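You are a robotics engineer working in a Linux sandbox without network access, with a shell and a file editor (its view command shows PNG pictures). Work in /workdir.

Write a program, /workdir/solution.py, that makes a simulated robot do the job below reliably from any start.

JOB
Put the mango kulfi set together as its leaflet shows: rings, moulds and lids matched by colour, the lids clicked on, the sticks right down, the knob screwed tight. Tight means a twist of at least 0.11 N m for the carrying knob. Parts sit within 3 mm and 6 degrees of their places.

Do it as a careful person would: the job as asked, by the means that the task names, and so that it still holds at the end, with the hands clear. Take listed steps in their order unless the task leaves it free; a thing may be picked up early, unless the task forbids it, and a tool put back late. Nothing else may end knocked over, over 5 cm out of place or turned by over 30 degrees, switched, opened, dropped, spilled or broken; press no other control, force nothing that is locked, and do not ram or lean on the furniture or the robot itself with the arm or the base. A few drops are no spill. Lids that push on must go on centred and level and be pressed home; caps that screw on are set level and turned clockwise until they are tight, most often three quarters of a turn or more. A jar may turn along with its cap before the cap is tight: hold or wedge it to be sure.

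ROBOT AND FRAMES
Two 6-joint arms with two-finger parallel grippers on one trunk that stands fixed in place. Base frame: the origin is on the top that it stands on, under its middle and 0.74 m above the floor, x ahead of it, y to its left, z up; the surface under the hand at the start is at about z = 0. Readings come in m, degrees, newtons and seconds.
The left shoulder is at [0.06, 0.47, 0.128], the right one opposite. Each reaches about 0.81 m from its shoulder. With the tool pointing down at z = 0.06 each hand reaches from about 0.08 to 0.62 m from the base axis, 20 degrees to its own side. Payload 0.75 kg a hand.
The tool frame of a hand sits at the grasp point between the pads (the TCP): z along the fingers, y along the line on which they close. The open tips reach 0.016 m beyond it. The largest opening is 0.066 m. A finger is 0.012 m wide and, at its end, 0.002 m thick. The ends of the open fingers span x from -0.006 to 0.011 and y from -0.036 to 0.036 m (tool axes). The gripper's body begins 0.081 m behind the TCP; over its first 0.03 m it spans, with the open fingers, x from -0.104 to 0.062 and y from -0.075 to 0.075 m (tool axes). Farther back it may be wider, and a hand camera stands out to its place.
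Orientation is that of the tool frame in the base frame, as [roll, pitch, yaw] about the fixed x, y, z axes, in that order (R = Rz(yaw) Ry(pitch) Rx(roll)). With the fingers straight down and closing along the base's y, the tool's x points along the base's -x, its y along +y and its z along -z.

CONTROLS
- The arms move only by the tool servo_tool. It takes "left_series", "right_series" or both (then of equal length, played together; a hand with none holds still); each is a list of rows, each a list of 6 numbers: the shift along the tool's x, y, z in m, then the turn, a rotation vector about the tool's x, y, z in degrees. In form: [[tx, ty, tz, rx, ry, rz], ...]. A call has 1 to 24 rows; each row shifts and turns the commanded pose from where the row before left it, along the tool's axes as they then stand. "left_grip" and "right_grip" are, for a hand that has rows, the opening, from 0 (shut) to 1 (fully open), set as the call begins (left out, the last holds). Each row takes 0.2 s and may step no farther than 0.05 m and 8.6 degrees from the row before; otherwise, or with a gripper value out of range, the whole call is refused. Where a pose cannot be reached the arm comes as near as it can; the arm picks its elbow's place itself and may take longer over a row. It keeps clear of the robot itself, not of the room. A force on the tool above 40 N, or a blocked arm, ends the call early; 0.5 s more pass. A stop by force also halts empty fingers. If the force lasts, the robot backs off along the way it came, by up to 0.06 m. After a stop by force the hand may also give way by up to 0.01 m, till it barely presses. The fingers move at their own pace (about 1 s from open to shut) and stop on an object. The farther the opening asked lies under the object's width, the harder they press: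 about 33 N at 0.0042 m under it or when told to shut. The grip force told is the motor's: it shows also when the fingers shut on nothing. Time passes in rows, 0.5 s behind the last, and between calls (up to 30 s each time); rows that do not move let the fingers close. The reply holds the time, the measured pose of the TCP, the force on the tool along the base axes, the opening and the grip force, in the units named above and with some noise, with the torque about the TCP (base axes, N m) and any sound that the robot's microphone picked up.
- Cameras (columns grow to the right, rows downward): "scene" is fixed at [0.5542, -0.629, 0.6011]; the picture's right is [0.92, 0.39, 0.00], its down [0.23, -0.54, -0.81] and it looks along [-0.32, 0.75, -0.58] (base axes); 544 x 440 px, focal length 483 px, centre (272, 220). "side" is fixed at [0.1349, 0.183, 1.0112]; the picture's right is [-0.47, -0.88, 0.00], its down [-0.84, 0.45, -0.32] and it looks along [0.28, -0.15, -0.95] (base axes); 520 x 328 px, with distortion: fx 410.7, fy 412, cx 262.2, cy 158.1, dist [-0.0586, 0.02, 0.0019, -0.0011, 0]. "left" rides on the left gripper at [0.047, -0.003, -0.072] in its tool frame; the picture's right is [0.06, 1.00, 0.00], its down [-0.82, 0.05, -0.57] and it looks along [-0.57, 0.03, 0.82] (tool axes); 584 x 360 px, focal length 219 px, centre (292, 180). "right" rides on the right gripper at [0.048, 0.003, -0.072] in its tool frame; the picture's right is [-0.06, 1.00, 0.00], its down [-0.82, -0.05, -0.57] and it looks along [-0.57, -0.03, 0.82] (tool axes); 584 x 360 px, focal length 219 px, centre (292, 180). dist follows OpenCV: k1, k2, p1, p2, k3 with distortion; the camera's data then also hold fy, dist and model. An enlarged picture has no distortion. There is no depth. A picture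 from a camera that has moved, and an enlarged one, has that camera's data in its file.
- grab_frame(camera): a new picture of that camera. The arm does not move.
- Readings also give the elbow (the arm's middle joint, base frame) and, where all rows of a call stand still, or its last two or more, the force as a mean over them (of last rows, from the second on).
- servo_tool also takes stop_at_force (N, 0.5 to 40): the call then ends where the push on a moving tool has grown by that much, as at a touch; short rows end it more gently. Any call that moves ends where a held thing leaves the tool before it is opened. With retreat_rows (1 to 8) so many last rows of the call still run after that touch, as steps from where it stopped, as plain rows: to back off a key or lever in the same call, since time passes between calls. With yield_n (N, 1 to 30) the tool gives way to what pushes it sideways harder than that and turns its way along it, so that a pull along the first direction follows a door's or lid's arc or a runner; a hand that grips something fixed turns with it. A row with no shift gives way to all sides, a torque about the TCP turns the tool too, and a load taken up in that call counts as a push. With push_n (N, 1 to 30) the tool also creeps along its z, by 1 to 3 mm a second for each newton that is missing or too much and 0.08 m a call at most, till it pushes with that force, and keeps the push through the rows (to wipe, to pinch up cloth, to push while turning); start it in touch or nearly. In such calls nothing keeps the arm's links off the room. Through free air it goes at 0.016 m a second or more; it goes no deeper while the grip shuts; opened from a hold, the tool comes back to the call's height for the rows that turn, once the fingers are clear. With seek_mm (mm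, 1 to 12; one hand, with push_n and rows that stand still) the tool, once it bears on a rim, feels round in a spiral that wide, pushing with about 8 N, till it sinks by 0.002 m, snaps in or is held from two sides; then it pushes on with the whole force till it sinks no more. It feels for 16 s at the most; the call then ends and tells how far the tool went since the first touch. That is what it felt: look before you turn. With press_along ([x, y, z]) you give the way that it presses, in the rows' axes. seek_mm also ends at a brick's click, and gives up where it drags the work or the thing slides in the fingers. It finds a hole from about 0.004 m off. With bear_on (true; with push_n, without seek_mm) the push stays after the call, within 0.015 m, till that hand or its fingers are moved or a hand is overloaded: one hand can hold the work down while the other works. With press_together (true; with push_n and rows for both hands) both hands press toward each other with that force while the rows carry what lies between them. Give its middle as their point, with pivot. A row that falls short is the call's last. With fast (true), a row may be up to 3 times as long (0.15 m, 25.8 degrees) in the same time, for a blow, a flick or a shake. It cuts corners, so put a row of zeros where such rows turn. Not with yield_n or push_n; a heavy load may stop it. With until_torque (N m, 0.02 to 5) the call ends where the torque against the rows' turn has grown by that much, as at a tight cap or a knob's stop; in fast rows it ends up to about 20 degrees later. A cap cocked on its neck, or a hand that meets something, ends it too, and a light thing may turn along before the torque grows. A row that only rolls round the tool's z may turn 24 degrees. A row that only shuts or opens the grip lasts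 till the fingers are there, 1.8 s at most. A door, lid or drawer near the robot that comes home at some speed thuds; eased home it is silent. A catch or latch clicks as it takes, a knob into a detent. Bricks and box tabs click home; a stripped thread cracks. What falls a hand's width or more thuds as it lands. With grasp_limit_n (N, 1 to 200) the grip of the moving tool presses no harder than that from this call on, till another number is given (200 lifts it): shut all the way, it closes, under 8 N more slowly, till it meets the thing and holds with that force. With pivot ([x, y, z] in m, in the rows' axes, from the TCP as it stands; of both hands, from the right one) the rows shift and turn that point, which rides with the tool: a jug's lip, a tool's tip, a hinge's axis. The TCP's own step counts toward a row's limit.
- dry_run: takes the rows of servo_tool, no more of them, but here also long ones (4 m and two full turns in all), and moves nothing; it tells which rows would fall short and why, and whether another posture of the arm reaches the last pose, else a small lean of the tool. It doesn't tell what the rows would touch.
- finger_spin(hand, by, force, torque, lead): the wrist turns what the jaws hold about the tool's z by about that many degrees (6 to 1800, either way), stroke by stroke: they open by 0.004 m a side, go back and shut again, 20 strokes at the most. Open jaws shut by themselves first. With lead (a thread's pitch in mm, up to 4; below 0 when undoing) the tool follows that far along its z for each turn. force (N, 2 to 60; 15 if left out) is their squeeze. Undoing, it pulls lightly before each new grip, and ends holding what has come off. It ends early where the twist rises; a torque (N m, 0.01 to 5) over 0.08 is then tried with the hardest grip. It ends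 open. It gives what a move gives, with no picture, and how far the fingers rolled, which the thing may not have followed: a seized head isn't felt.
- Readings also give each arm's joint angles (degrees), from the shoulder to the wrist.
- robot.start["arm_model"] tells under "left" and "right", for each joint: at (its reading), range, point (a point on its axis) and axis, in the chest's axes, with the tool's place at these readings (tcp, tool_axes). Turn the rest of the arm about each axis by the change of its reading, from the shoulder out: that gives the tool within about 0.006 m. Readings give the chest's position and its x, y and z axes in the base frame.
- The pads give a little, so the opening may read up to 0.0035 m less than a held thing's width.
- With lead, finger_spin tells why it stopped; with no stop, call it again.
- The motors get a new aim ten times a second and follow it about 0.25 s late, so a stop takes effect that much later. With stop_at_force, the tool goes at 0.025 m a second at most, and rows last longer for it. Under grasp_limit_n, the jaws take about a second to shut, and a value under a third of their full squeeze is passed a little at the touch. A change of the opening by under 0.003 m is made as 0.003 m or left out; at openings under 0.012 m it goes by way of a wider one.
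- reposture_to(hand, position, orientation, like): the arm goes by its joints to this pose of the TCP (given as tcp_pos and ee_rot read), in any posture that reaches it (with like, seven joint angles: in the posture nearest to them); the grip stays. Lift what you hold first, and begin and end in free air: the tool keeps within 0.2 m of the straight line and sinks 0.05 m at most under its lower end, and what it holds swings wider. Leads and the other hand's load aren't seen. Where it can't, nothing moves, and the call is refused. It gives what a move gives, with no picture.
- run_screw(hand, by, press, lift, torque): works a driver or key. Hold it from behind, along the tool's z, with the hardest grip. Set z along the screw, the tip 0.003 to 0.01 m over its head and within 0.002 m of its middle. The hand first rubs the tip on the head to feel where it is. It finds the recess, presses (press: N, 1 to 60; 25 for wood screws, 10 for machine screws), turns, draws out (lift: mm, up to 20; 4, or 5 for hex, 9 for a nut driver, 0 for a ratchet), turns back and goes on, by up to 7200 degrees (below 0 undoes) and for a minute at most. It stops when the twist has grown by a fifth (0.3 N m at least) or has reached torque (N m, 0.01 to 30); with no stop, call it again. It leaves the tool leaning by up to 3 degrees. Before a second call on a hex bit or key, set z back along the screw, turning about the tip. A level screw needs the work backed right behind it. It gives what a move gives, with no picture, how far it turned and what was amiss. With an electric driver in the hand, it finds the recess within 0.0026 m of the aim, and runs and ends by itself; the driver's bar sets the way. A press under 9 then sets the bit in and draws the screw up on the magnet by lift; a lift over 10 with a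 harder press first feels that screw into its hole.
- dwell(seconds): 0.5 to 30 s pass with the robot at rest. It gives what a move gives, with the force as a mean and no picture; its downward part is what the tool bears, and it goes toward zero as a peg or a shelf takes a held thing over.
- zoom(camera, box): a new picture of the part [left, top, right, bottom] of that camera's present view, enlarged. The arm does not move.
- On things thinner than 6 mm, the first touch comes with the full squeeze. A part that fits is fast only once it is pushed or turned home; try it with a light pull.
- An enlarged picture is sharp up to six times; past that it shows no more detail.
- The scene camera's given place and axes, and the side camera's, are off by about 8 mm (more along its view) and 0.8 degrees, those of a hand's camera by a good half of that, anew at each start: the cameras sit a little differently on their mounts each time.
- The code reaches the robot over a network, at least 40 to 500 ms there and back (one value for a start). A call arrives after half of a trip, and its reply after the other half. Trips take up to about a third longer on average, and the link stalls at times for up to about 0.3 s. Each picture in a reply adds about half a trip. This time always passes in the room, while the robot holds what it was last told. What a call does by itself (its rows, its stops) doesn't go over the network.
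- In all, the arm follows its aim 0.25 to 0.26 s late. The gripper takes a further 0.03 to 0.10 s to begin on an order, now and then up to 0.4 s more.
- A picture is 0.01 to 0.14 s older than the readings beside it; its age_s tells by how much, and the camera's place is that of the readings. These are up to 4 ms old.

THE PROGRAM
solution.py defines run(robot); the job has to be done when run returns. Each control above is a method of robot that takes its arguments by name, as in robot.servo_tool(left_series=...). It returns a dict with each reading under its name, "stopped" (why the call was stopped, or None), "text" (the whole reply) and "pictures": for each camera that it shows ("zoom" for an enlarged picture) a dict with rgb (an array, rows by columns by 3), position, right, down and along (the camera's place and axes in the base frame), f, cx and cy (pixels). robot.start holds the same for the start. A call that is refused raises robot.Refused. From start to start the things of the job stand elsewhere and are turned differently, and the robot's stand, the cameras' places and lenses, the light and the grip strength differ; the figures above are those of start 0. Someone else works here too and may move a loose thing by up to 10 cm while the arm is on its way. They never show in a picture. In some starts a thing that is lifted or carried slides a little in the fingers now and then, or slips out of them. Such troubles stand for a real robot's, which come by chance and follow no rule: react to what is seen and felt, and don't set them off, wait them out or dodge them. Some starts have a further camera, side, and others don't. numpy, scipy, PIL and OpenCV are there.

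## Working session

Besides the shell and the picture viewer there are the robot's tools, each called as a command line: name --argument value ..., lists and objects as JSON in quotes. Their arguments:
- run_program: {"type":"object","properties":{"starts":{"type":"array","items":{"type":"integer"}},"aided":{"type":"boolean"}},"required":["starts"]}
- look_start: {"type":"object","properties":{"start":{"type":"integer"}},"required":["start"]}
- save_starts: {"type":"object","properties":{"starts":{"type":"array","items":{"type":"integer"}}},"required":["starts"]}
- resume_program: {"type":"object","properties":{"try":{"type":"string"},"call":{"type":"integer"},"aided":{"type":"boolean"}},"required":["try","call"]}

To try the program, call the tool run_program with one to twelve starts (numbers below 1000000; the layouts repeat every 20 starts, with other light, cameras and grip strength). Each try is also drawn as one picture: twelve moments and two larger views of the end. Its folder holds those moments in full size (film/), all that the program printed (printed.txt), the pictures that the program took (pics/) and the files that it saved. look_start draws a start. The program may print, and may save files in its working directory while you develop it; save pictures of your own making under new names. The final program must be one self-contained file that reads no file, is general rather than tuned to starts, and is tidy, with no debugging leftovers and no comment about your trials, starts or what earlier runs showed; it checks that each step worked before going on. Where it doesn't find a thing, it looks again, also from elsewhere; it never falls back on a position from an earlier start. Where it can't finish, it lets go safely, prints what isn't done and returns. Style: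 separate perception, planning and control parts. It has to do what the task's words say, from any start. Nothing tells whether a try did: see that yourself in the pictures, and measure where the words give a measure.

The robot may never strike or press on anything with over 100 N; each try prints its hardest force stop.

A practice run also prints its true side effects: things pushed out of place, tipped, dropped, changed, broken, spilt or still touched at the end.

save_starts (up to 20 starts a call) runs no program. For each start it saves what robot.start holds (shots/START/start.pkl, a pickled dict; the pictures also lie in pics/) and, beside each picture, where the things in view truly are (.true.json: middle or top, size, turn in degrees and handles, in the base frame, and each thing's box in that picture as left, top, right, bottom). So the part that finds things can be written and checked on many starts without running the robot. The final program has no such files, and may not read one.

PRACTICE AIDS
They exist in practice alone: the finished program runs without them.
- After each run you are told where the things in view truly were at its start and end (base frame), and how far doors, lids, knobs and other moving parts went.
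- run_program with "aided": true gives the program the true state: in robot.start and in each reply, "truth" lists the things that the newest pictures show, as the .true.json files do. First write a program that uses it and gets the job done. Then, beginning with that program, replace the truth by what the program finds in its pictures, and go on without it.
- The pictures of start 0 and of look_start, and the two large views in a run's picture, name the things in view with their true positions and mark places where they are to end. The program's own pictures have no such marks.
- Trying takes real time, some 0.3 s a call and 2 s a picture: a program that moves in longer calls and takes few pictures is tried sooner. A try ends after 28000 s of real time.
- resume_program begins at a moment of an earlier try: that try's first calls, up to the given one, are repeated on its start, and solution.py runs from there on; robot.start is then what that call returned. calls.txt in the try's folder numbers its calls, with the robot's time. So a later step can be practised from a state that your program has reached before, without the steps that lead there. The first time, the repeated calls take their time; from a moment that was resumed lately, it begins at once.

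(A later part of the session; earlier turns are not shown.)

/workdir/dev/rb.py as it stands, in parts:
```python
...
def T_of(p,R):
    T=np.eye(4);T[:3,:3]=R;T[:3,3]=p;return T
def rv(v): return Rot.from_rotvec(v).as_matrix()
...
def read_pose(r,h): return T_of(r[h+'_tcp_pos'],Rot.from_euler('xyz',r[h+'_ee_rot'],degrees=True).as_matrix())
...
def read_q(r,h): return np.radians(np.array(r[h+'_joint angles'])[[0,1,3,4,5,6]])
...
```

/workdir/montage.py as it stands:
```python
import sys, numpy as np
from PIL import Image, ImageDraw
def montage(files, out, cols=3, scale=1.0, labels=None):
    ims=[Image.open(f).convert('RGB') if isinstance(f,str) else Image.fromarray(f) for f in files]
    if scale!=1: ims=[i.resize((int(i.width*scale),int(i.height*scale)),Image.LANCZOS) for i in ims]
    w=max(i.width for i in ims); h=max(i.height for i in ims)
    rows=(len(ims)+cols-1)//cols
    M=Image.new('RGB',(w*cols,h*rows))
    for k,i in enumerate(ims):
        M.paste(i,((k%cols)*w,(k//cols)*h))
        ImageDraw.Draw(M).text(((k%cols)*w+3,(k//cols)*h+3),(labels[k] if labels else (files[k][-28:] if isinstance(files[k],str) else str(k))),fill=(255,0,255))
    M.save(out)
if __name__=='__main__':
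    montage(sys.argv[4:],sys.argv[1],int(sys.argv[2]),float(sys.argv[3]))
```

run_program --starts '[0]'

```text
start 0: the program ran to its end; ended at 63 s after 80 calls; force stops 0; side effects: none; picture: runs/005_start0/film.png
truly, at the start (base frame, m): kulfi stand middle [0.371, 0.075, 0.047], turned 80.0 degrees; red kulfi mould middle [0.449, 0.324, 0.045], turned -89.0 degrees; yellow kulfi mould middle [0.359, 0.363, 0.045], turned -89.0 degrees; green kulfi mould middle [0.448, 0.404, 0.045], turned -89.0 degrees; blue kulfi mould middle [0.45, 0.244, 0.045], turned -89.0 degrees; white kulfi mould middle [0.36, 0.283, 0.045], turned -89.0 degrees; bamboo stick middle [0.433, -0.113, 0.069], turned -97.0 degrees; bamboo stick middle [0.428, -0.158, 0.069], turned -97.0 degrees; bamboo stick middle [0.422, -0.202, 0.069], turned -97.0 degrees; bamboo stick middle [0.416, -0.247, 0.069], turned -97.0 degrees; bamboo stick middle [0.411, -0.291, 0.069], turned -97.0 degrees; red mould lid middle [0.318, -0.27, 0.015], turned -97.0 degrees; yellow mould lid middle [0.338, -0.111, 0.015], turned -97.0 degrees; green mould lid middle [0.248, -0.14, 0.015], turned -97.0 degrees; blue mould lid middle [0.328, -0.19, 0.015], turned -97.0 degrees; white mould lid middle [0.238, -0.219, 0.015], turned -97.0 degrees
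truly, at the end (base frame, m): kulfi stand middle [0.371, 0.075, 0.047], turned 80.0 degrees; red kulfi mould middle [0.449, 0.324, 0.045], turned -89.0 degrees; yellow kulfi mould middle [0.359, 0.363, 0.045], turned -89.0 degrees; green kulfi mould middle [0.448, 0.404, 0.045], turned -89.0 degrees; blue kulfi mould middle [0.45, 0.244, 0.045], turned -89.0 degrees; white kulfi mould middle [0.36, 0.283, 0.045], turned -89.0 degrees; bamboo stick middle [0.433, -0.113, 0.069], turned -97.0 degrees; bamboo stick middle [0.428, -0.158, 0.069], turned -97.0 degrees; bamboo stick middle [0.422, -0.202, 0.069], turned -97.0 degrees; bamboo stick middle [0.416, -0.247, 0.069], turned -97.0 degrees; bamboo stick middle [0.411, -0.291, 0.069], turned -97.0 degrees; red mould lid middle [0.318, -0.27, 0.015], turned -97.0 degrees; yellow mould lid middle [0.338, -0.111, 0.015], turned -97.0 degrees; green mould lid middle [0.248, -0.14, 0.015], turned -97.0 degrees; blue mould lid middle [0.328, -0.19, 0.015], turned -97.0 degrees; white mould lid middle [0.238, -0.219, 0.015], turned -97.0 degrees
3 left [0.3, 0.1, 0.2] 0 0 [ 1.7 -1.  -7.6  0.9  0.5 -0.1]
6 left [0.3, 0.1, 0.14] 0 0 [-1.   0.3  1.1  0.2  0.   0. ]
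8 left [0.33, 0.12, 0.14] -45 0 [-2.5 -0.3  0.4  0.1 -0.1  0.3]
11 left [0.37, 0.075, 0.13] -45 0 [-3.1 -0.1  2.1  0.  -0.1  0.2]
13 left [0.37, 0.12, 0.16] -90 0 [ 0.3 -0.9 -6.6  0.5  0.7  0. ]
15 left [0.28, 0.16, 0.16] -45 20 [ 1.5  0.  -1.5  0.1  0.3  0.2]
17 left [0.25, 0.1, 0.2] -20 15 [-2.   1.2 -0.1 -0.1 -0.3 -0.1]
19 left [0.2, 0.1, 0.15] -10 20 [-1.7 -2.7  2.1 -0.  -0.2 -0.2]
22 left [0.2, 0.08, 0.1] 0 40 [-1.8 -1.1  2.6 -0.3 -0.1  0.1]
25 left [0.2, 0.08, 0.1] 0 40 [-1.7 -1.   2.4 -0.5 -0.4  0.1]
27 left [0.2, 0.08, 0.1] 0 40 [-1.7 -0.8  2.3 -0.4 -0.4  0.1]
29 left [0.2, 0.08, 0.2] 0 10 [-3.   0.3 -4.8  0.7 -0.3 -0.1]
31 left [0.3, 0.3, 0.22] 0 0 [-1.  -2.3  1.2 -0.2 -0.3  0.1]
33 left [0.34, 0.32, 0.17] 0 0 [-1.5 -0.5  4.8 -0.7 -0.5 -0. ]
36 left [0.36, 0.32, 0.13] -20 0 [-1.5 -1.4  5.5 -0.8 -0.5  0.1]
38 left [0.4, 0.33, 0.14] -45 0 [-1.2 -0.1 -0.2 -0.5  0.1 -0. ]
40 left [0.28, 0.36, 0.14] -20 20 [-0.7 -0.5 -0.3 -0.4  0.1 -0.1]
43 left [0.27, 0.32, 0.13] 0 0 [-0.7  1.1 -1.5 -0.3 -0.   0. ]
45 left [0.25, 0.32, 0.2] 0 0 [ 1.3  1.8 -5.   0.1  0.6 -0. ]
53 right [0.3, -0.2, 0.22] 0 0 [ 1.9 -6.  -1.5  0.   0.2  0. ]
56 right [0.28, -0.2, 0.12] 0 0 [ 0.1  2.7  3.1  0.5 -0.2 -0.1]
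58 right [0.3, -0.2, 0.09] 30 0 [-1.4  3.9  3.4  0.1 -0.  -0.3]
61 right [0.27, -0.18, 0.08] 60 0 [ 1.3  2.7  4.4  0.5 -0.4 -0.5]
63 right [0.25, -0.25, 0.12] 40 20 [ 0.2  2.1 -0.9  0.   0.1  0.2]
65 right [0.35, -0.2, 0.17] 0 10 [-3.  -2.6 -0.5  0.2  0.   0.4]
67 right [0.42, -0.2, 0.17] 40 10 [-1.5 -0.1  0.6  0.1  0.1 -0.2]
70 right [0.32, -0.2, 0.14] 0 35 [ 0.2  2.1 -3.  -0.2  0.1 -0.2]
72 right [0.3, -0.05, 0.18] 60 15 [ 0.  -1.8  1.8 -0.3 -0.3  0.1]
74 right [0.33, 0.0, 0.17] 60 25 [-1.2 -1.3  1.6 -0.7  0.3  0.2]
76 right [0.2, 0.0, 0.2] 30 15 [-2.3 -1.3 -8.8 -1.4 -0.1  0.3]
78 right [0.18, 0.03, 0.15] 20 10 [-0.4 -2.7  0.5 -0.3 -0.5  0.3]
80 right [0.18, 0.03, 0.22] 45 20 [ 0.8  1.8 -9.7 -1.5  0.  -0.6]
```

```bash
cd /workdir; P=runs/005_start0/pics; ls $P | grep png | tr '\n' ' '; python3 montage.py view/m1.png 3 1 $P/{005_left,006_zoom,011_zoom,021_left,022_zoom,025_zoom,036_zoom,043_zoom,056_zoom,060_right,061_zoom,070_zoom}.png
```

```text
000_left.png 000_right.png 000_scene.png 000_side.png 003_left.png 005_left.png 006_zoom.png 009_left.png 011_left.png 012_zoom.png 014_left.png 017_left.png 019_left.png 021_left.png 023_left.png 024_zoom.png 027_left.png 028_zoom.png 030_left.png 032_left.png 035_left.png 037_left.png 039_left.png 040_zoom.png 042_left.png 045_left.png 047_left.png 048_zoom.png 050_left.png 052_zoom.png 053_zoom.png 054_zoom.png 055_side.png 056_scene.png 058_right.png 060_right.png 061_zoom.png 064_right.png 066_right.png 067_zoom.png 069_right.png 072_right.png 074_right.png 076_right.png 077_zoom.png 080_right.png 082_right.png 084_right.png 086_right.png 089_right.png Traceback (most recent call last):
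  File "/workdir/montage.py", line 14, in <module>
    montage(sys.argv[4:],sys.argv[1],int(sys.argv[2]),float(sys.argv[3]))
    ~~~~~~~^^^^^^^^^^^^^^^^^^^^^^^^^^^^^^^^^^^^^^^^^^^^^^^^^^^^^^^^^^^^^^
  File "/workdir/montage.py", line 4, in montage
    ims=[Image.open(f).convert('RGB') if isinstance(f,str) else Image.fromarray(f) for f in files]
         ~~~~~~~~~~^^^
    fp = builtins.open(filename, "rb")
FileNotFoundError: [Errno 2] No such file or directory: 'runs/005_start0/pics/011_zoom.png'
```

View /workdir/view/m1.png

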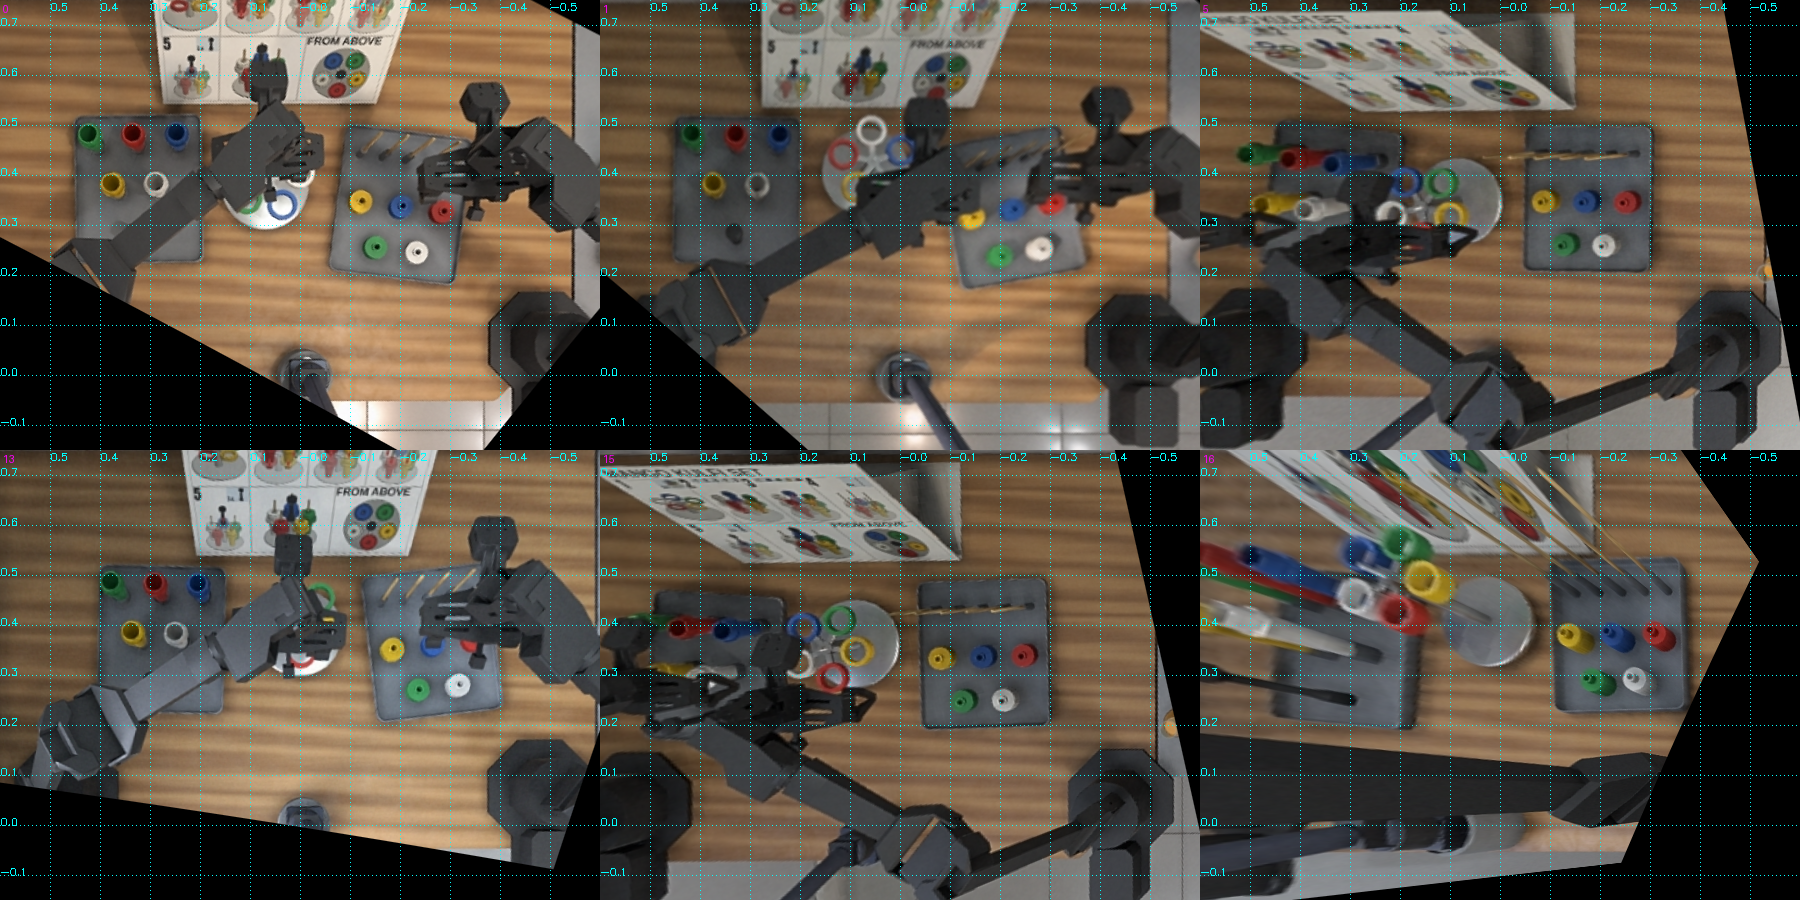

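```bash
cd /workdir; P=runs/005_start0/pics; python3 montage.py view/m1.png 3 1 $P/{005_left,006_zoom,012_zoom,023_left,024_zoom,028_zoom,040_zoom,048_zoom,061_zoom,066_right,067_zoom,077_zoom}.png
```

```text
(no output)
```

View /workdir/view/m1.png

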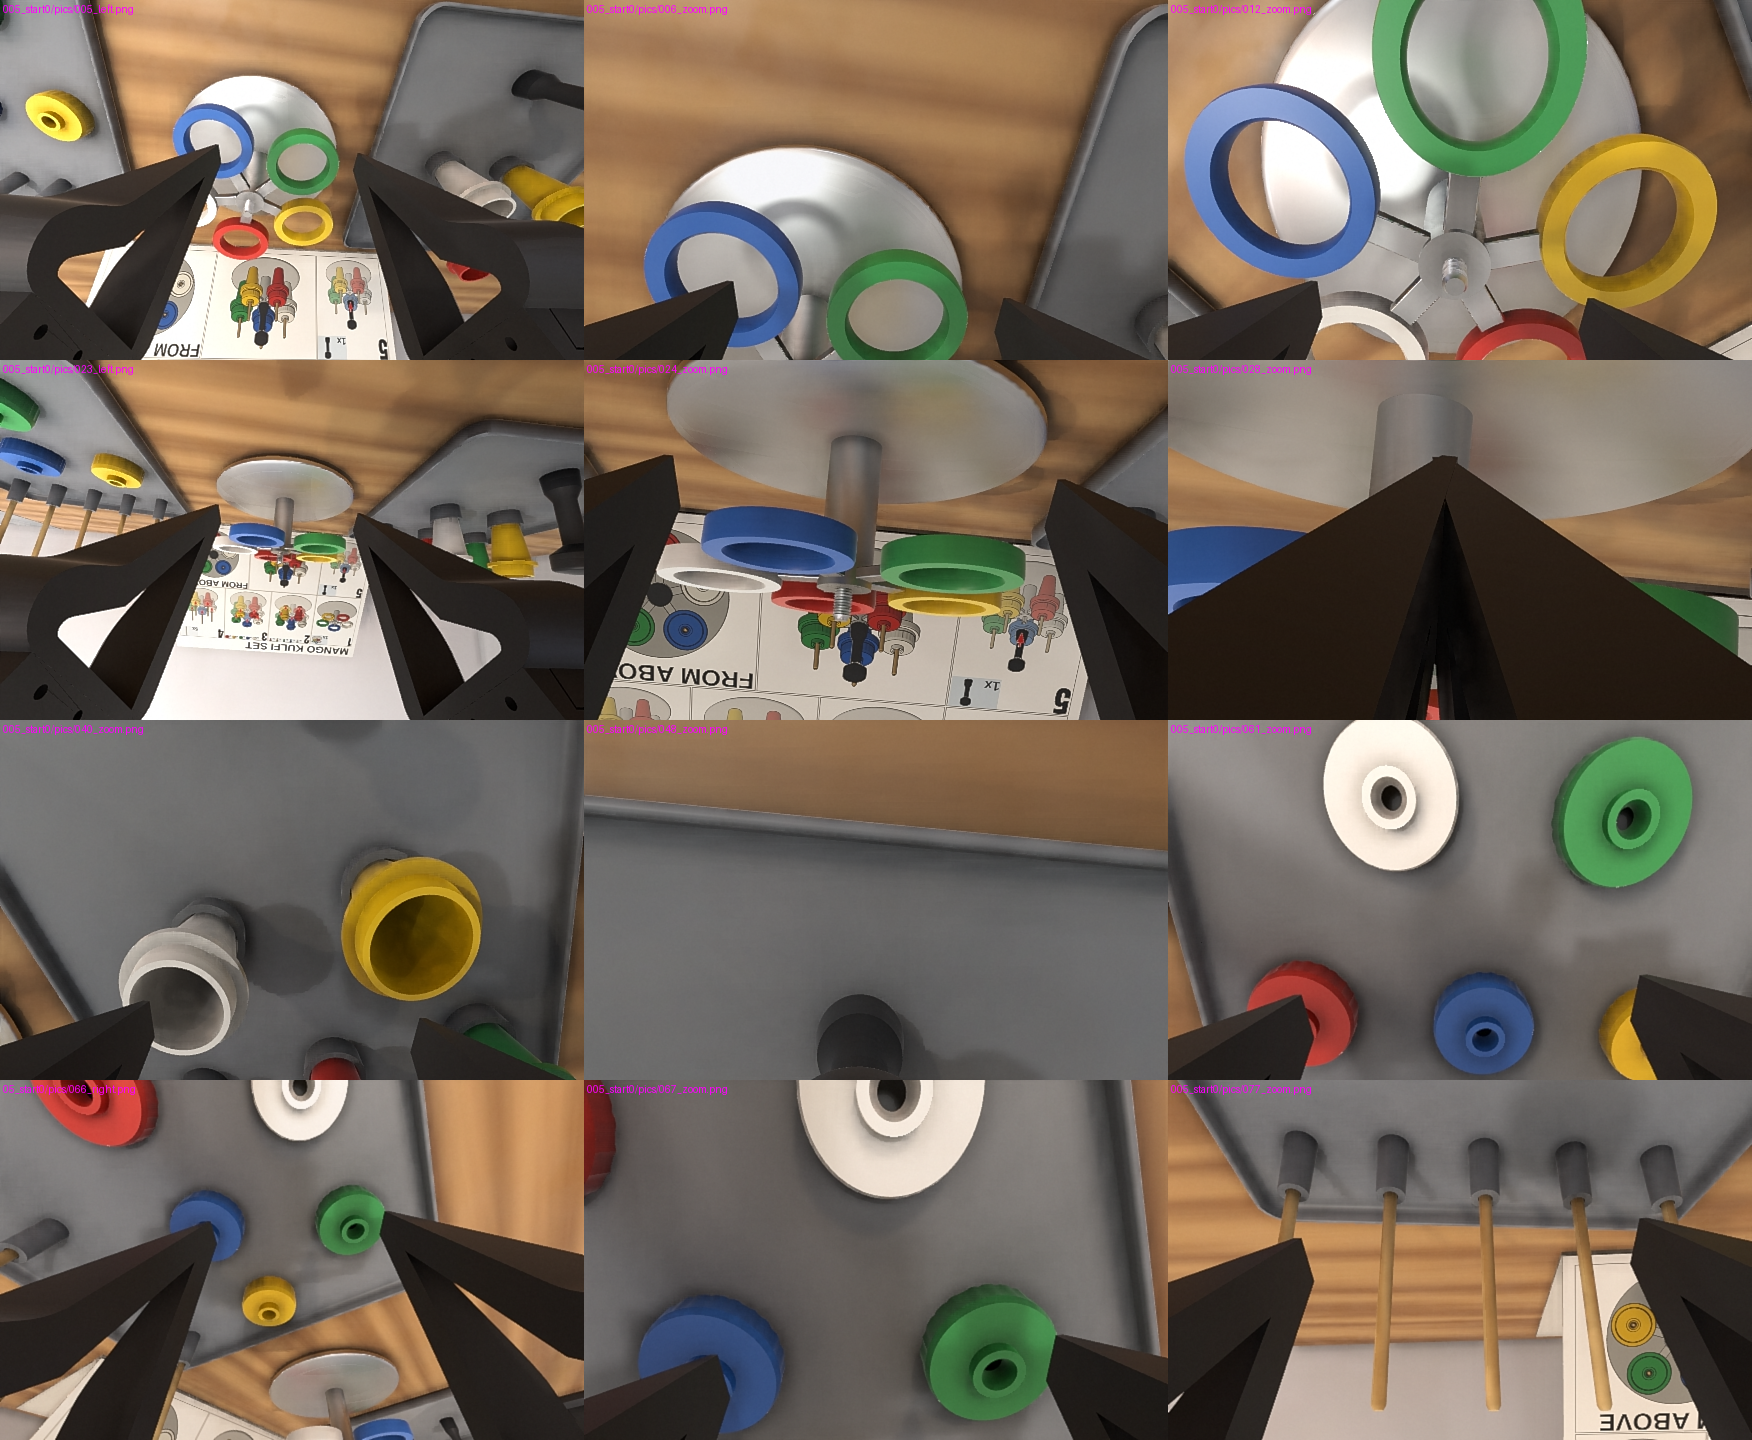

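```bash
cd /workdir; python3 montage.py view/m1.png 4 0.75 shots/{1,3,5,6,7,8,9,10,11,12,13,14,15,16,18,19}/pics/000_left.png;  P=runs/005_start0/pics; python3 montage.py view/m2.png 3 1 $P/{052_zoom,053_zoom,054_zoom}.png
```

```text
(no output)
```

View /workdir/view/m1.png

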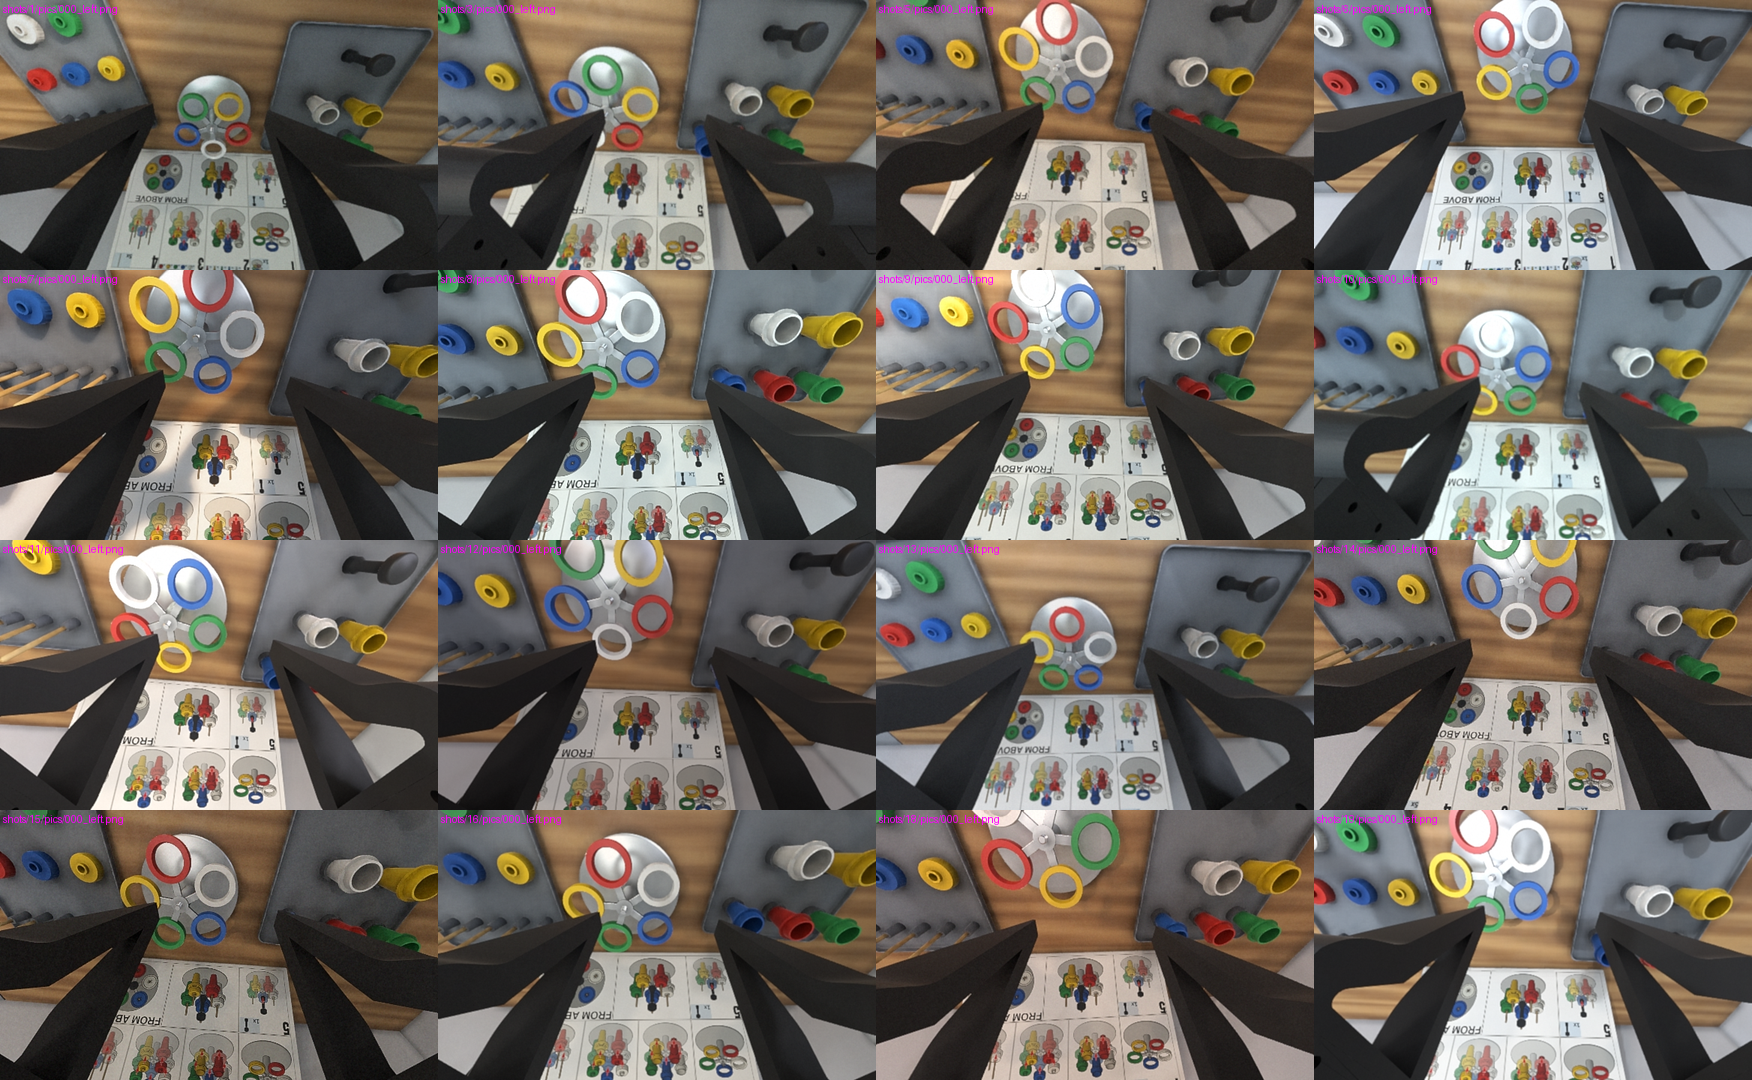

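View /workdir/view/m2.png

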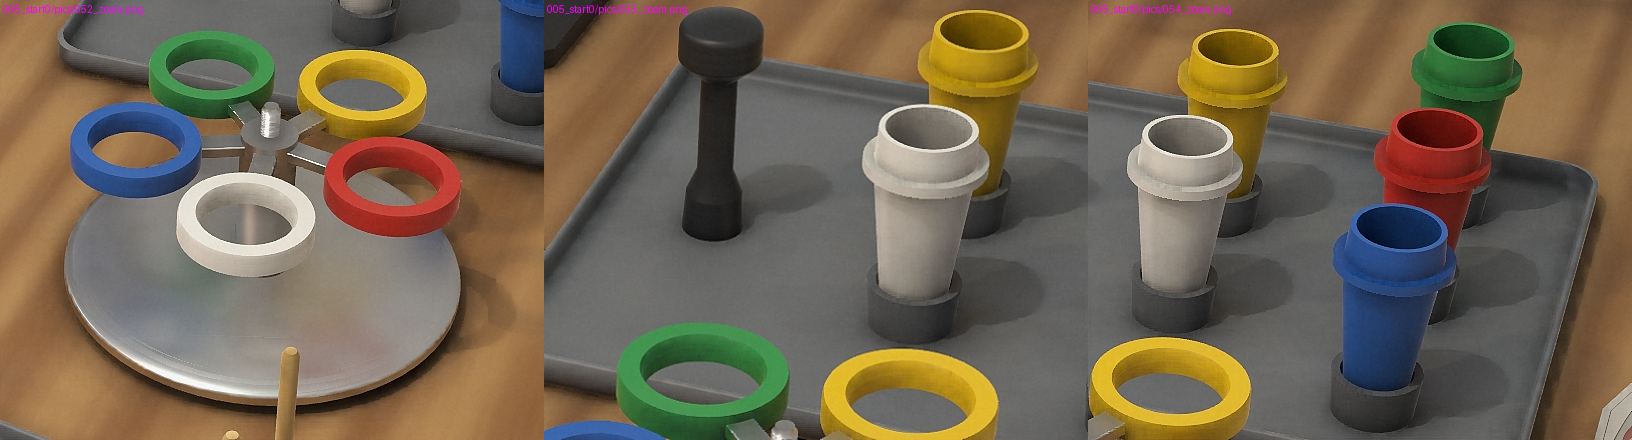

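```bash
cd /workdir; cat > dev/vis0.py <<'E'
"offline measuring tools"
import numpy as np, cv2, pickle
from rb import *
def cam_T(p):
    R=np.stack([p['right'],p['down'],p['along']],1); U,_,V=np.linalg.svd(R); return T_of(p['position'],U@V)
def project(p,T,P):
    c=(P-T[:3,3])@T[:3,:3]; return np.stack([p['cx']+p['f']*c[...,0]/c[...,2],p['cy']+p['f']*c[...,1]/c[...,2]],-1)-PIX, c[...,2]
PIX=0.5
def normals(prof):
    d=np.roll(prof,-1,0)-prof; n=np.stack([d[:,1],-d[:,0]],1); return n/np.maximum(np.linalg.norm(n,axis=1),1e-12)[:,None]
def contour(prof,c,ds):
    "rows: i,j,t,angle,kind(0 outline,1 crease), tangent(3), push(3)"
    n=normals(prof); rho=np.hypot(c[0],c[1]); phi=np.arctan2(c[1],c[0]); out=[];K=len(prof)
    for k in range(K):
        r,z=prof[k]; j=(k+1)%K
        if r>1e-4:
            a=np.linspace(0,2*np.pi,max(12,int(2*np.pi*r/ds)),endpoint=False)
            f=[m[0]*(rho*np.cos(a-phi)-r)+m[1]*(c[2]-z)>0 for m in(n[k-1],n[k])]
            cv=n[k-1,0]*n[k,1]-n[k-1,1]*n[k,0]>0
            m=n[k-1]+n[k]; m/=np.linalg.norm(m)
            keep=((f[0]^f[1])&cv)|(f[0]&f[1]&(n[k-1]@n[k]<0.8)); kind=(f[0]&f[1])[keep]; a=a[keep];o=a*0
            out.append(np.stack([o+k,o+k,o,a,kind,-np.sin(a),np.cos(a),o,m[0]*np.cos(a),m[0]*np.sin(a),o+m[1]],1))
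        if n[k,0]>0.1:
            q=(r-n[k,1]/n[k,0]*(c[2]-z))/rho
            if abs(q)<1:
                d=prof[j]-prof[k]; L=np.linalg.norm(d); N=max(1,int(L/ds)); t=(np.arange(N)+.5)/N; o=t*0
                for a in(phi+np.arccos(q),phi-np.arccos(q)):
                    out.append(np.stack([o+k,o+j,t,o+a,o,o+d[0]*np.cos(a)/L,o+d[0]*np.sin(a)/L,o+d[1]/L,o+n[k,0]*np.cos(a),o+n[k,0]*np.sin(a),o+n[k,1]],1))
    return np.concatenate(out)
def points(prof,S):
    i=S[:,0].astype(int);j=S[:,1].astype(int);t=S[:,2:3]; rz=prof[i]*(1-t)+prof[j]*t
    return np.stack([rz[:,0]*np.cos(S[:,3]),rz[:,0]*np.sin(S[:,3]),rz[:,1]],1)
def hit(prof,c,P):
    "smallest s with c+s(P-c) on the solid"
    D=P-c; best=np.full(len(P),np.inf)
    for (r0,z0),(r1,z1) in zip(prof,np.roll(prof,-1,0)):
        if r0<1e-6 and r1<1e-6: continue
        if abs(z1-z0)<1e-5:
            s=(z0-c[2])/D[:,2]; r=np.hypot(c[0]+s*D[:,0],c[1]+s*D[:,1]); ok=(r>=min(r0,r1))&(r<=max(r0,r1))&(s>0); best=np.where(ok,np.minimum(best,s),best)
        else:
            k=(r1-r0)/(z1-z0); e=r0+k*(c[2]-z0); g=k*D[:,2]
            A=D[:,0]**2+D[:,1]**2-g*g;B=c[0]*D[:,0]+c[1]*D[:,1]-e*g;C=c[0]**2+c[1]**2-e*e; d=B*B-A*C; sq=np.sqrt(np.maximum(d,0))
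            for s in((-B-sq)/A,(-B+sq)/A):
                z=c[2]+s*D[:,2]; ok=(d>0)&(z>=min(z0,z1))&(z<=max(z0,z1))&(s>0); best=np.where(ok,np.minimum(best,s),best)
    return best
def colour_maps(rgb):
    h=cv2.cvtColor(rgb.astype(np.float32)/255,cv2.COLOR_RGB2HSV); H,S,V=h[...,0],h[...,1],h[...,2]
    def band(c,w): return np.clip(1.5-abs((H-c+180)%360-180)/w,0,1)
    return dict(red=band(0,10)*np.clip((S-.3)*5,0,1)*(V>.2),yellow=band(47,8)*np.clip((S-.45)*6,0,1)*(V>.25),green=band(130,25)*np.clip((S-.2)*5,0,1)*(V>.15),blue=band(215,15)*np.clip((S-.3)*5,0,1)*(V>.15))
def sample(im,uv):
    sh=uv.shape[:-1]; m=uv.reshape(-1,2).astype(np.float32); n=len(m); pad=(-n)%512; m=np.r_[m,np.zeros((pad,2),np.float32)].reshape(-1,512,2)
    o=cv2.remap(im,m[...,0],m[...,1],cv2.INTER_LINEAR,borderMode=cv2.BORDER_REPLICATE); return o.reshape(-1,*im.shape[2:])[:n].reshape(sh+im.shape[2:])
def search(im,uv,nr,L):
    s=np.arange(-L-1,L+1.01,0.5); tg=nr[:,::-1]*[1,-1]
    pr=sum(sample(im,uv[:,None]+s[None,:,None]*nr[:,None]+k*tg[:,None]) for k in(-1,0,1))/3
    g=np.linalg.norm(pr[:,2:]-pr[:,:-2],axis=2); s=s[1:-1]
    pk=(g[:,1:-1]>=g[:,:-2])&(g[:,1:-1]>g[:,2:]); sc=np.where(pk,np.minimum(g[:,1:-1],40)*np.exp(-(s[1:-1]/L)**2),0)
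    k=sc.argmax(1)+1; i=np.arange(len(uv)); a,b,c=g[i,k-1],g[i,k],g[i,k+1]
    return s[k]+0.25*(a-c)/np.minimum(a-2*b+c,-1e-6), np.where(sc.max(1)>0,b,0)
E
cat > dev/meas.py <<'E'
import sys; sys.path.insert(0,'/workdir/dev')
from vis0 import *
from montage import montage
from scipy.optimize import minimize
D=dict(bR=80,bh=5,pR=8,hubR=11,hubz=80,hubz0=76,stR=3.5,stz=94,rc=60,rR=26,rr=18.5,rz1=80,rz0=70,
  mb=12,mt=17.5,mc=22.5,mz0=64,mz1=68,mn=18,mn2=17.5,mi=15.5,mH=82,soR=15.5,soz=20,
  lR=21.5,lh=16,lb=8,lH=22,lf=5,ld=3.5,lfz=17,sR=3,sH=130,hR=7,hR2=6,hz=30,
  kR=11,kz1=16,kz2=26,ks=6.5,kz3=72,kz4=76,kh=15,kz5=89,kh2=13,kH=91)
X={}
def solids(D,X):
    d={k:v/1000 for k,v in D.items()}; g=lambda s:np.array(eval(s,{},d),float); out=[]
    x,y,a=X['stand']; x/=1000;y/=1000
    out.append(('steel',[x,y,0],g('[(0,0),(bR,0),(bR,bh),(pR,bh),(pR,hubz0),(hubR,hubz0),(hubR,hubz),(stR,hubz),(stR,stz),(0,stz)]')))
    for k,c in enumerate(['blue','green','yellow','red','white']):
        t=np.radians(a-72*k); out.append((c,[x+d['rc']*np.cos(t),y+d['rc']*np.sin(t),0],g('[(rr,rz0),(rR,rz0),(rR,rz1),(rr,rz1)]')))
    for n,v in X.items():
        p=[v[0]/1000,v[1]/1000,0.004]
        if n[0]=='m':
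            out.append((n[2:],p,g('[(0,0),(mb,0),(mt,mz0),(mc,mz0),(mc,mz1),(mn,mz1),(mn2,mH),(mi,mH),(mb-.002,.002),(0,.002)]')))
            out.append(('none',p,g('[(mb+.002,0),(soR,0),(soR,soz),(mb+.002,soz)]')))
        if n[0]=='l': out.append((n[2:],p,g('[(ld,0),(lR,0),(lR,lh),(lb,lh),(lb,lH),(lf,lH),(ld,lfz)]')))
        if n[:2]=='s_':
            out.append(('stick',p,g('[(0,0),(sR,0),(sR,sH),(0,sH)]'))); out.append(('holder',p,g('[(sR,0),(hR,0),(hR2,hz),(sR,hz)]')))
        if n=='knob': out.append(('knob',p,g('[(0,0),(kR,0),(kR,kz1),(ks,kz2),(ks,kz3),(kh,kz4),(kh,kz5),(kh2,kH),(0,kH)]')))
    return [(c,np.array(p),pr) for c,p,pr in out]
X.update(stand=[371,75,-140.],m_red=[449,324],m_yellow=[359,363],m_green=[448,404],m_blue=[450,244],m_white=[360,283],l_red=[318,-270],l_yellow=[338,-111],l_green=[248,-140],l_blue=[328,-190],l_white=[238,-219],
 s_0=[433,-113],s_1=[428,-158],s_2=[422,-202],s_3=[416,-247],s_4=[411,-291],knob=[269,322])
L=pickle.load(open('runs/005_start0/log.pkl','rb'))
V=[]
for e in L['log']:
    if e['name']=='grab_frame' and e['args']['camera'] in('left','right'):
        h=e['tag'];p=e['reply']['pictures'][h]; V.append(dict(h=h,pics=[p],T0=cam_T(p),tool=read_pose(e['last'],h),q=read_q(e['last'],h),op=e['last'][h+'_opening'],x=np.zeros(6),cmd=e['cmd'][h]))
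    elif e['name']=='zoom' and e['tag']: V[-1]['pics'].append(e['reply']['pictures']['zoom'])
    elif e['name']=='zoom':
        p=e['reply']['pictures']['zoom']
        if V[-1]['h']!='scene': V.append(dict(h='scene',pics=[],T0=cam_T(p),tool=cam_T(p),x=np.zeros(6)))
        V[-1]['pics'].append(p)
def camT(v,x=None):
    x=v['x'] if x is None else x; R=rv(np.radians(x[3:])); o=v['tool'][:3,3]; return T_of(o+x[:3]/1000-R@o,R)@v['T0']
def fmask(v,p):
    if v['h']=='scene': return np.zeros(p['rgb'].shape[:2],np.float32)
    m=(cv2.GaussianBlur(p['rgb'],(0,0),1).max(2)<70).astype(np.uint8); n,l,st,_=cv2.connectedComponentsWithStats(m)
    H,W=m.shape; big=[k for k in range(1,n) if st[k,4]>1500 and st[k,1]+st[k,3]>=H-1]
    m=np.isin(l,big).astype(np.uint8); 
    if p['f']<220:
        m[200:,:150]=1;m[200:,-150:]=1
    return cv2.dilate(m,np.ones((9,9),np.uint8)).astype(np.float32)
def samples(v,p,So):
    T=camT(v);c=T[:3,3];out=[]
    for k,(col,pos,pr) in enumerate(So):
        if col=='none':continue
        dist=np.linalg.norm(c-pos); S=contour(pr,c-pos,max(dist*4/p['f'],0.001)); P=points(pr,S)+pos; uv,z=project(p,T,P)
        ok=(z>0.03)&(uv[:,0]>4)&(uv[:,1]>4)&(uv[:,0]<p['rgb'].shape[1]-5)&(uv[:,1]<p['rgb'].shape[0]-5)
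        if not ok.any(): continue
        S,P,uv=S[ok],P[ok],uv[ok]; ok=sample(p['fm'],uv)<0.5
        for _,p2,pr2 in So:
            if np.linalg.norm(p2-pos)<0.2: ok&=hit(pr2,c-p2,P+0.0003*S[:,8:]-p2)>1
        if ok.sum()<3: continue
        S,P,uv=S[ok],P[ok],uv[ok]; t=project(p,T,P+1e-4*S[:,5:8])[0]-uv; t/=np.linalg.norm(t,axis=1)[:,None]
        out.append((k,S,uv,t[:,::-1]*[1,-1]))
    return out
def draw(v,p,So,sc=1):
    im=cv2.resize(p['rgb'],None,fx=sc,fy=sc,interpolation=cv2.INTER_CUBIC)
    for k,S,uv,n in samples(v,p,So):
        for (a,b),kd in zip(np.round((uv+.5)*sc-.5).astype(int),S[:,4]): im[b,a]=(0,255,255) if kd else (255,0,255)
    return im
for v in V:
    for p in v['pics']: p['fm']=fmask(v,p); p['im']=cv2.GaussianBlur(p['rgb'].astype(np.float32),(0,0),0.6)
def coarse(v,So):
    p=v['pics'][0]; cm=colour_maps(p['rgb']); pts={}
    for col,pos,pr in So:
        if col in cm:
            top=pr[pr[:,1]>pr[:,1].max()-0.016]; r=top[:,0].max()-0.003; z=top[top[:,0].argmax(),1]; z=top[top[:,0]>r][:,1].max(); a=np.linspace(0,6.28,30)
            pts.setdefault(col,[]).append(pos+np.stack([r*np.cos(a),r*np.sin(a),z+0*a],1))
    for sg in(12,6,3,1.5):
        bl={c:cv2.copyMakeBorder(cv2.GaussianBlur(m.astype(np.float32),(0,0),sg),1,1,1,1,cv2.BORDER_CONSTANT) for c,m in cm.items()}
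        def f(x):
            T=camT(v,x);s=0
            for c,P in pts.items():
                uv,z=project(p,T,np.concatenate(P)); s+=(sample(bl[c],uv+1)*(z>0.03)).sum()
            return -s+0.02*(x[:3]**2).sum()+0.01*(x[3:]**2).sum()
        v['x']=minimize(f,v['x'],method='Powell',options=dict(xtol=0.05,ftol=1e-3)).x
if __name__=='__main__':
    So=solids(D,X)
    for i,v in enumerate(V):
        coarse(v,So); print(i,v['h'],v['x'].round(1))
    pickle.dump((D,X,[v['x'] for v in V]),open('dev/fit0.pkl','wb'))
    montage([draw(V[i],V[i]['pics'][-1],So) for i in(1,3,8,14,19,20,23,27,29)],'view/m1.png',3)
E
PYTHONPATH=. python3 dev/meas.py
```

```text
Traceback (most recent call last):
  File "/workdir/dev/meas.py", line 2, in <module>
    from vis0 import *
  File "/workdir/dev/vis0.py", line 2, in <module>
    import numpy as np, cv2, pickle
ModuleNotFoundError: No module named 'cv2'
```

View /workdir/view/m1.png

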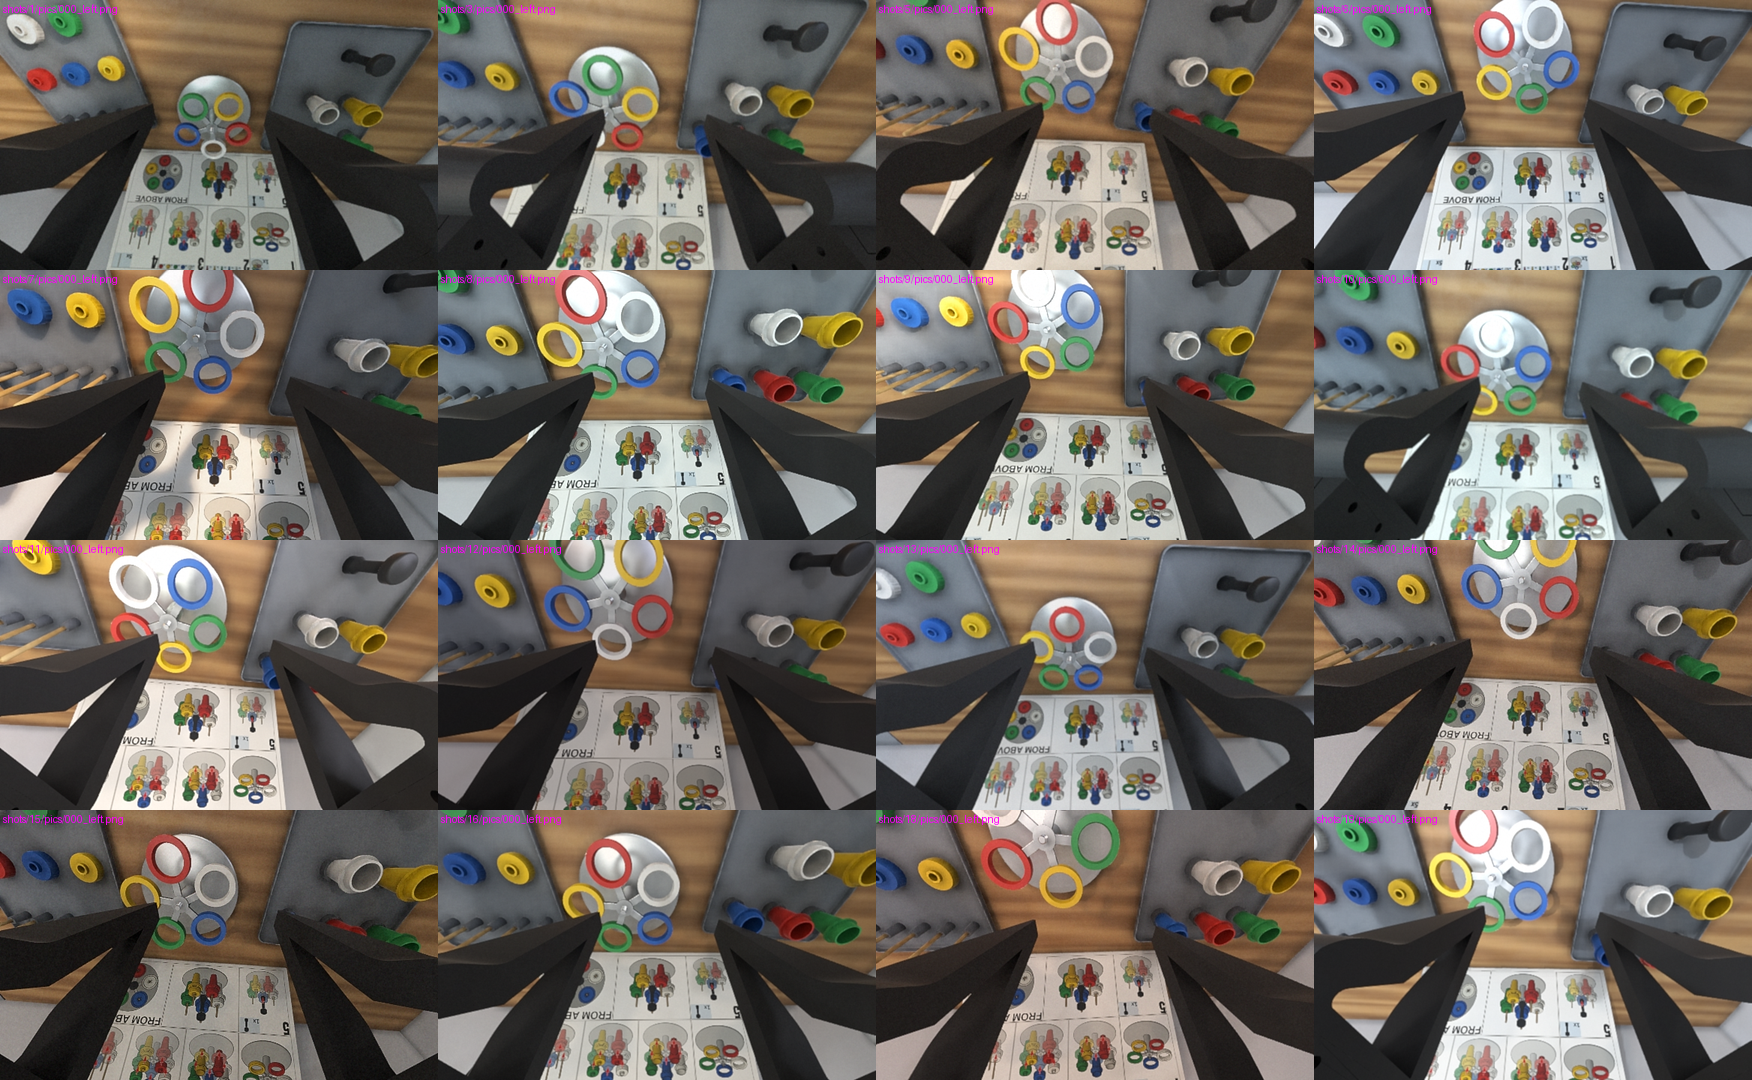

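```bash
cd /workdir; cp montage.py dev/; sed -i 's/stand=\[371,75,-140.\]/stand=[371,75,-152.]/' dev/meas.py; time python3 dev/meas.py
```

```text
0 left [-10.8   5.1  13.5  -0.1  -2.3   2.5]
1 left [-8.6  4.8 14.6 -0.3 -1.3  2. ]
2 left [-4.   8.7 11.4  0.8 -1.3  2.4]
3 left [-4.2  7.9 20.2  2.7  0.8  3.3]
4 left [ 4.5 14.1 17.9  1.   0.9  2.9]
5 left [-5.6 10.9  5.7 -1.1 -0.9  2.1]
6 left [-7.8  7.6  8.5 -0.8 -1.6  2.2]
7 left [-12.    3.7   3.8  -1.3  -3.4   2.3]
8 left [-9.4 -2.4  4.1 -2.7 -2.5  2. ]
9 left [-5.  -0.5 10.1 -2.8 -0.4  1.7]
10 left [-7.4 -1.6  7.6 -2.5 -1.2  1.8]
11 left [-9.   4.7 11.3 -0.9 -1.8  2.4]
12 left [-8.   4.8  9.4  0.6 -0.7  2.6]
13 left [-6.2  8.6  4.7 -0.6 -1.2  1.4]
14 left [-6.2  7.   7.6  0.4 -0.8  1.6]
15 left [-0.7  8.8  6.5  0.7  1.3  2.7]
16 left [-10.6   6.7   3.9  -0.8  -0.1   2.6]
17 left [-9.4  1.7  2.5  0.2 -2.4  2.8]
18 left [-8.8  9.3  5.4 -0.3 -1.6  1.6]
19 scene [ 1.9 -4.4  1.7 -0.  -0.1  0.1]
20 right [-3.9 -2.3 -1.2  0.9  0.8  1.4]
21 right [-0.6 -1.   2.1 -1.   1.  -0.1]
22 right [ 0.4 -0.9 -0.5  0.   0.6 -1. ]
23 right [-0.4  0.2 -0.3 -0.   0.2 -0.8]
24 right [ 0.8  0.8  3.  -1.2  1.1 -0.9]
25 right [-3.9 -0.9  1.9 -0.6 -0.2 -2. ]
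26 right [ 6.3 -2.8  0.8  1.3  3.   1.2]
27 right [ 2.5 -5.4 -4.8 -3.9 -0.5 -2.8]
28 right [-2.4  1.6 -2.3 -1.   0.5  0.7]
29 right [ 0.8 -1.3  1.  -1.7  0.4  0.8]
30 right [  1.8  -2.3 -12.3  -1.7   0.5   1.1]
31 right [  6.3  -4.5 -11.8  -1.9   1.1   1.1]
32 right [  1.9  -1.1 -11.2  -1.7   0.8   1.2]
real	0m5.650s
user	0m5.468s
sys	0m0.355s
```

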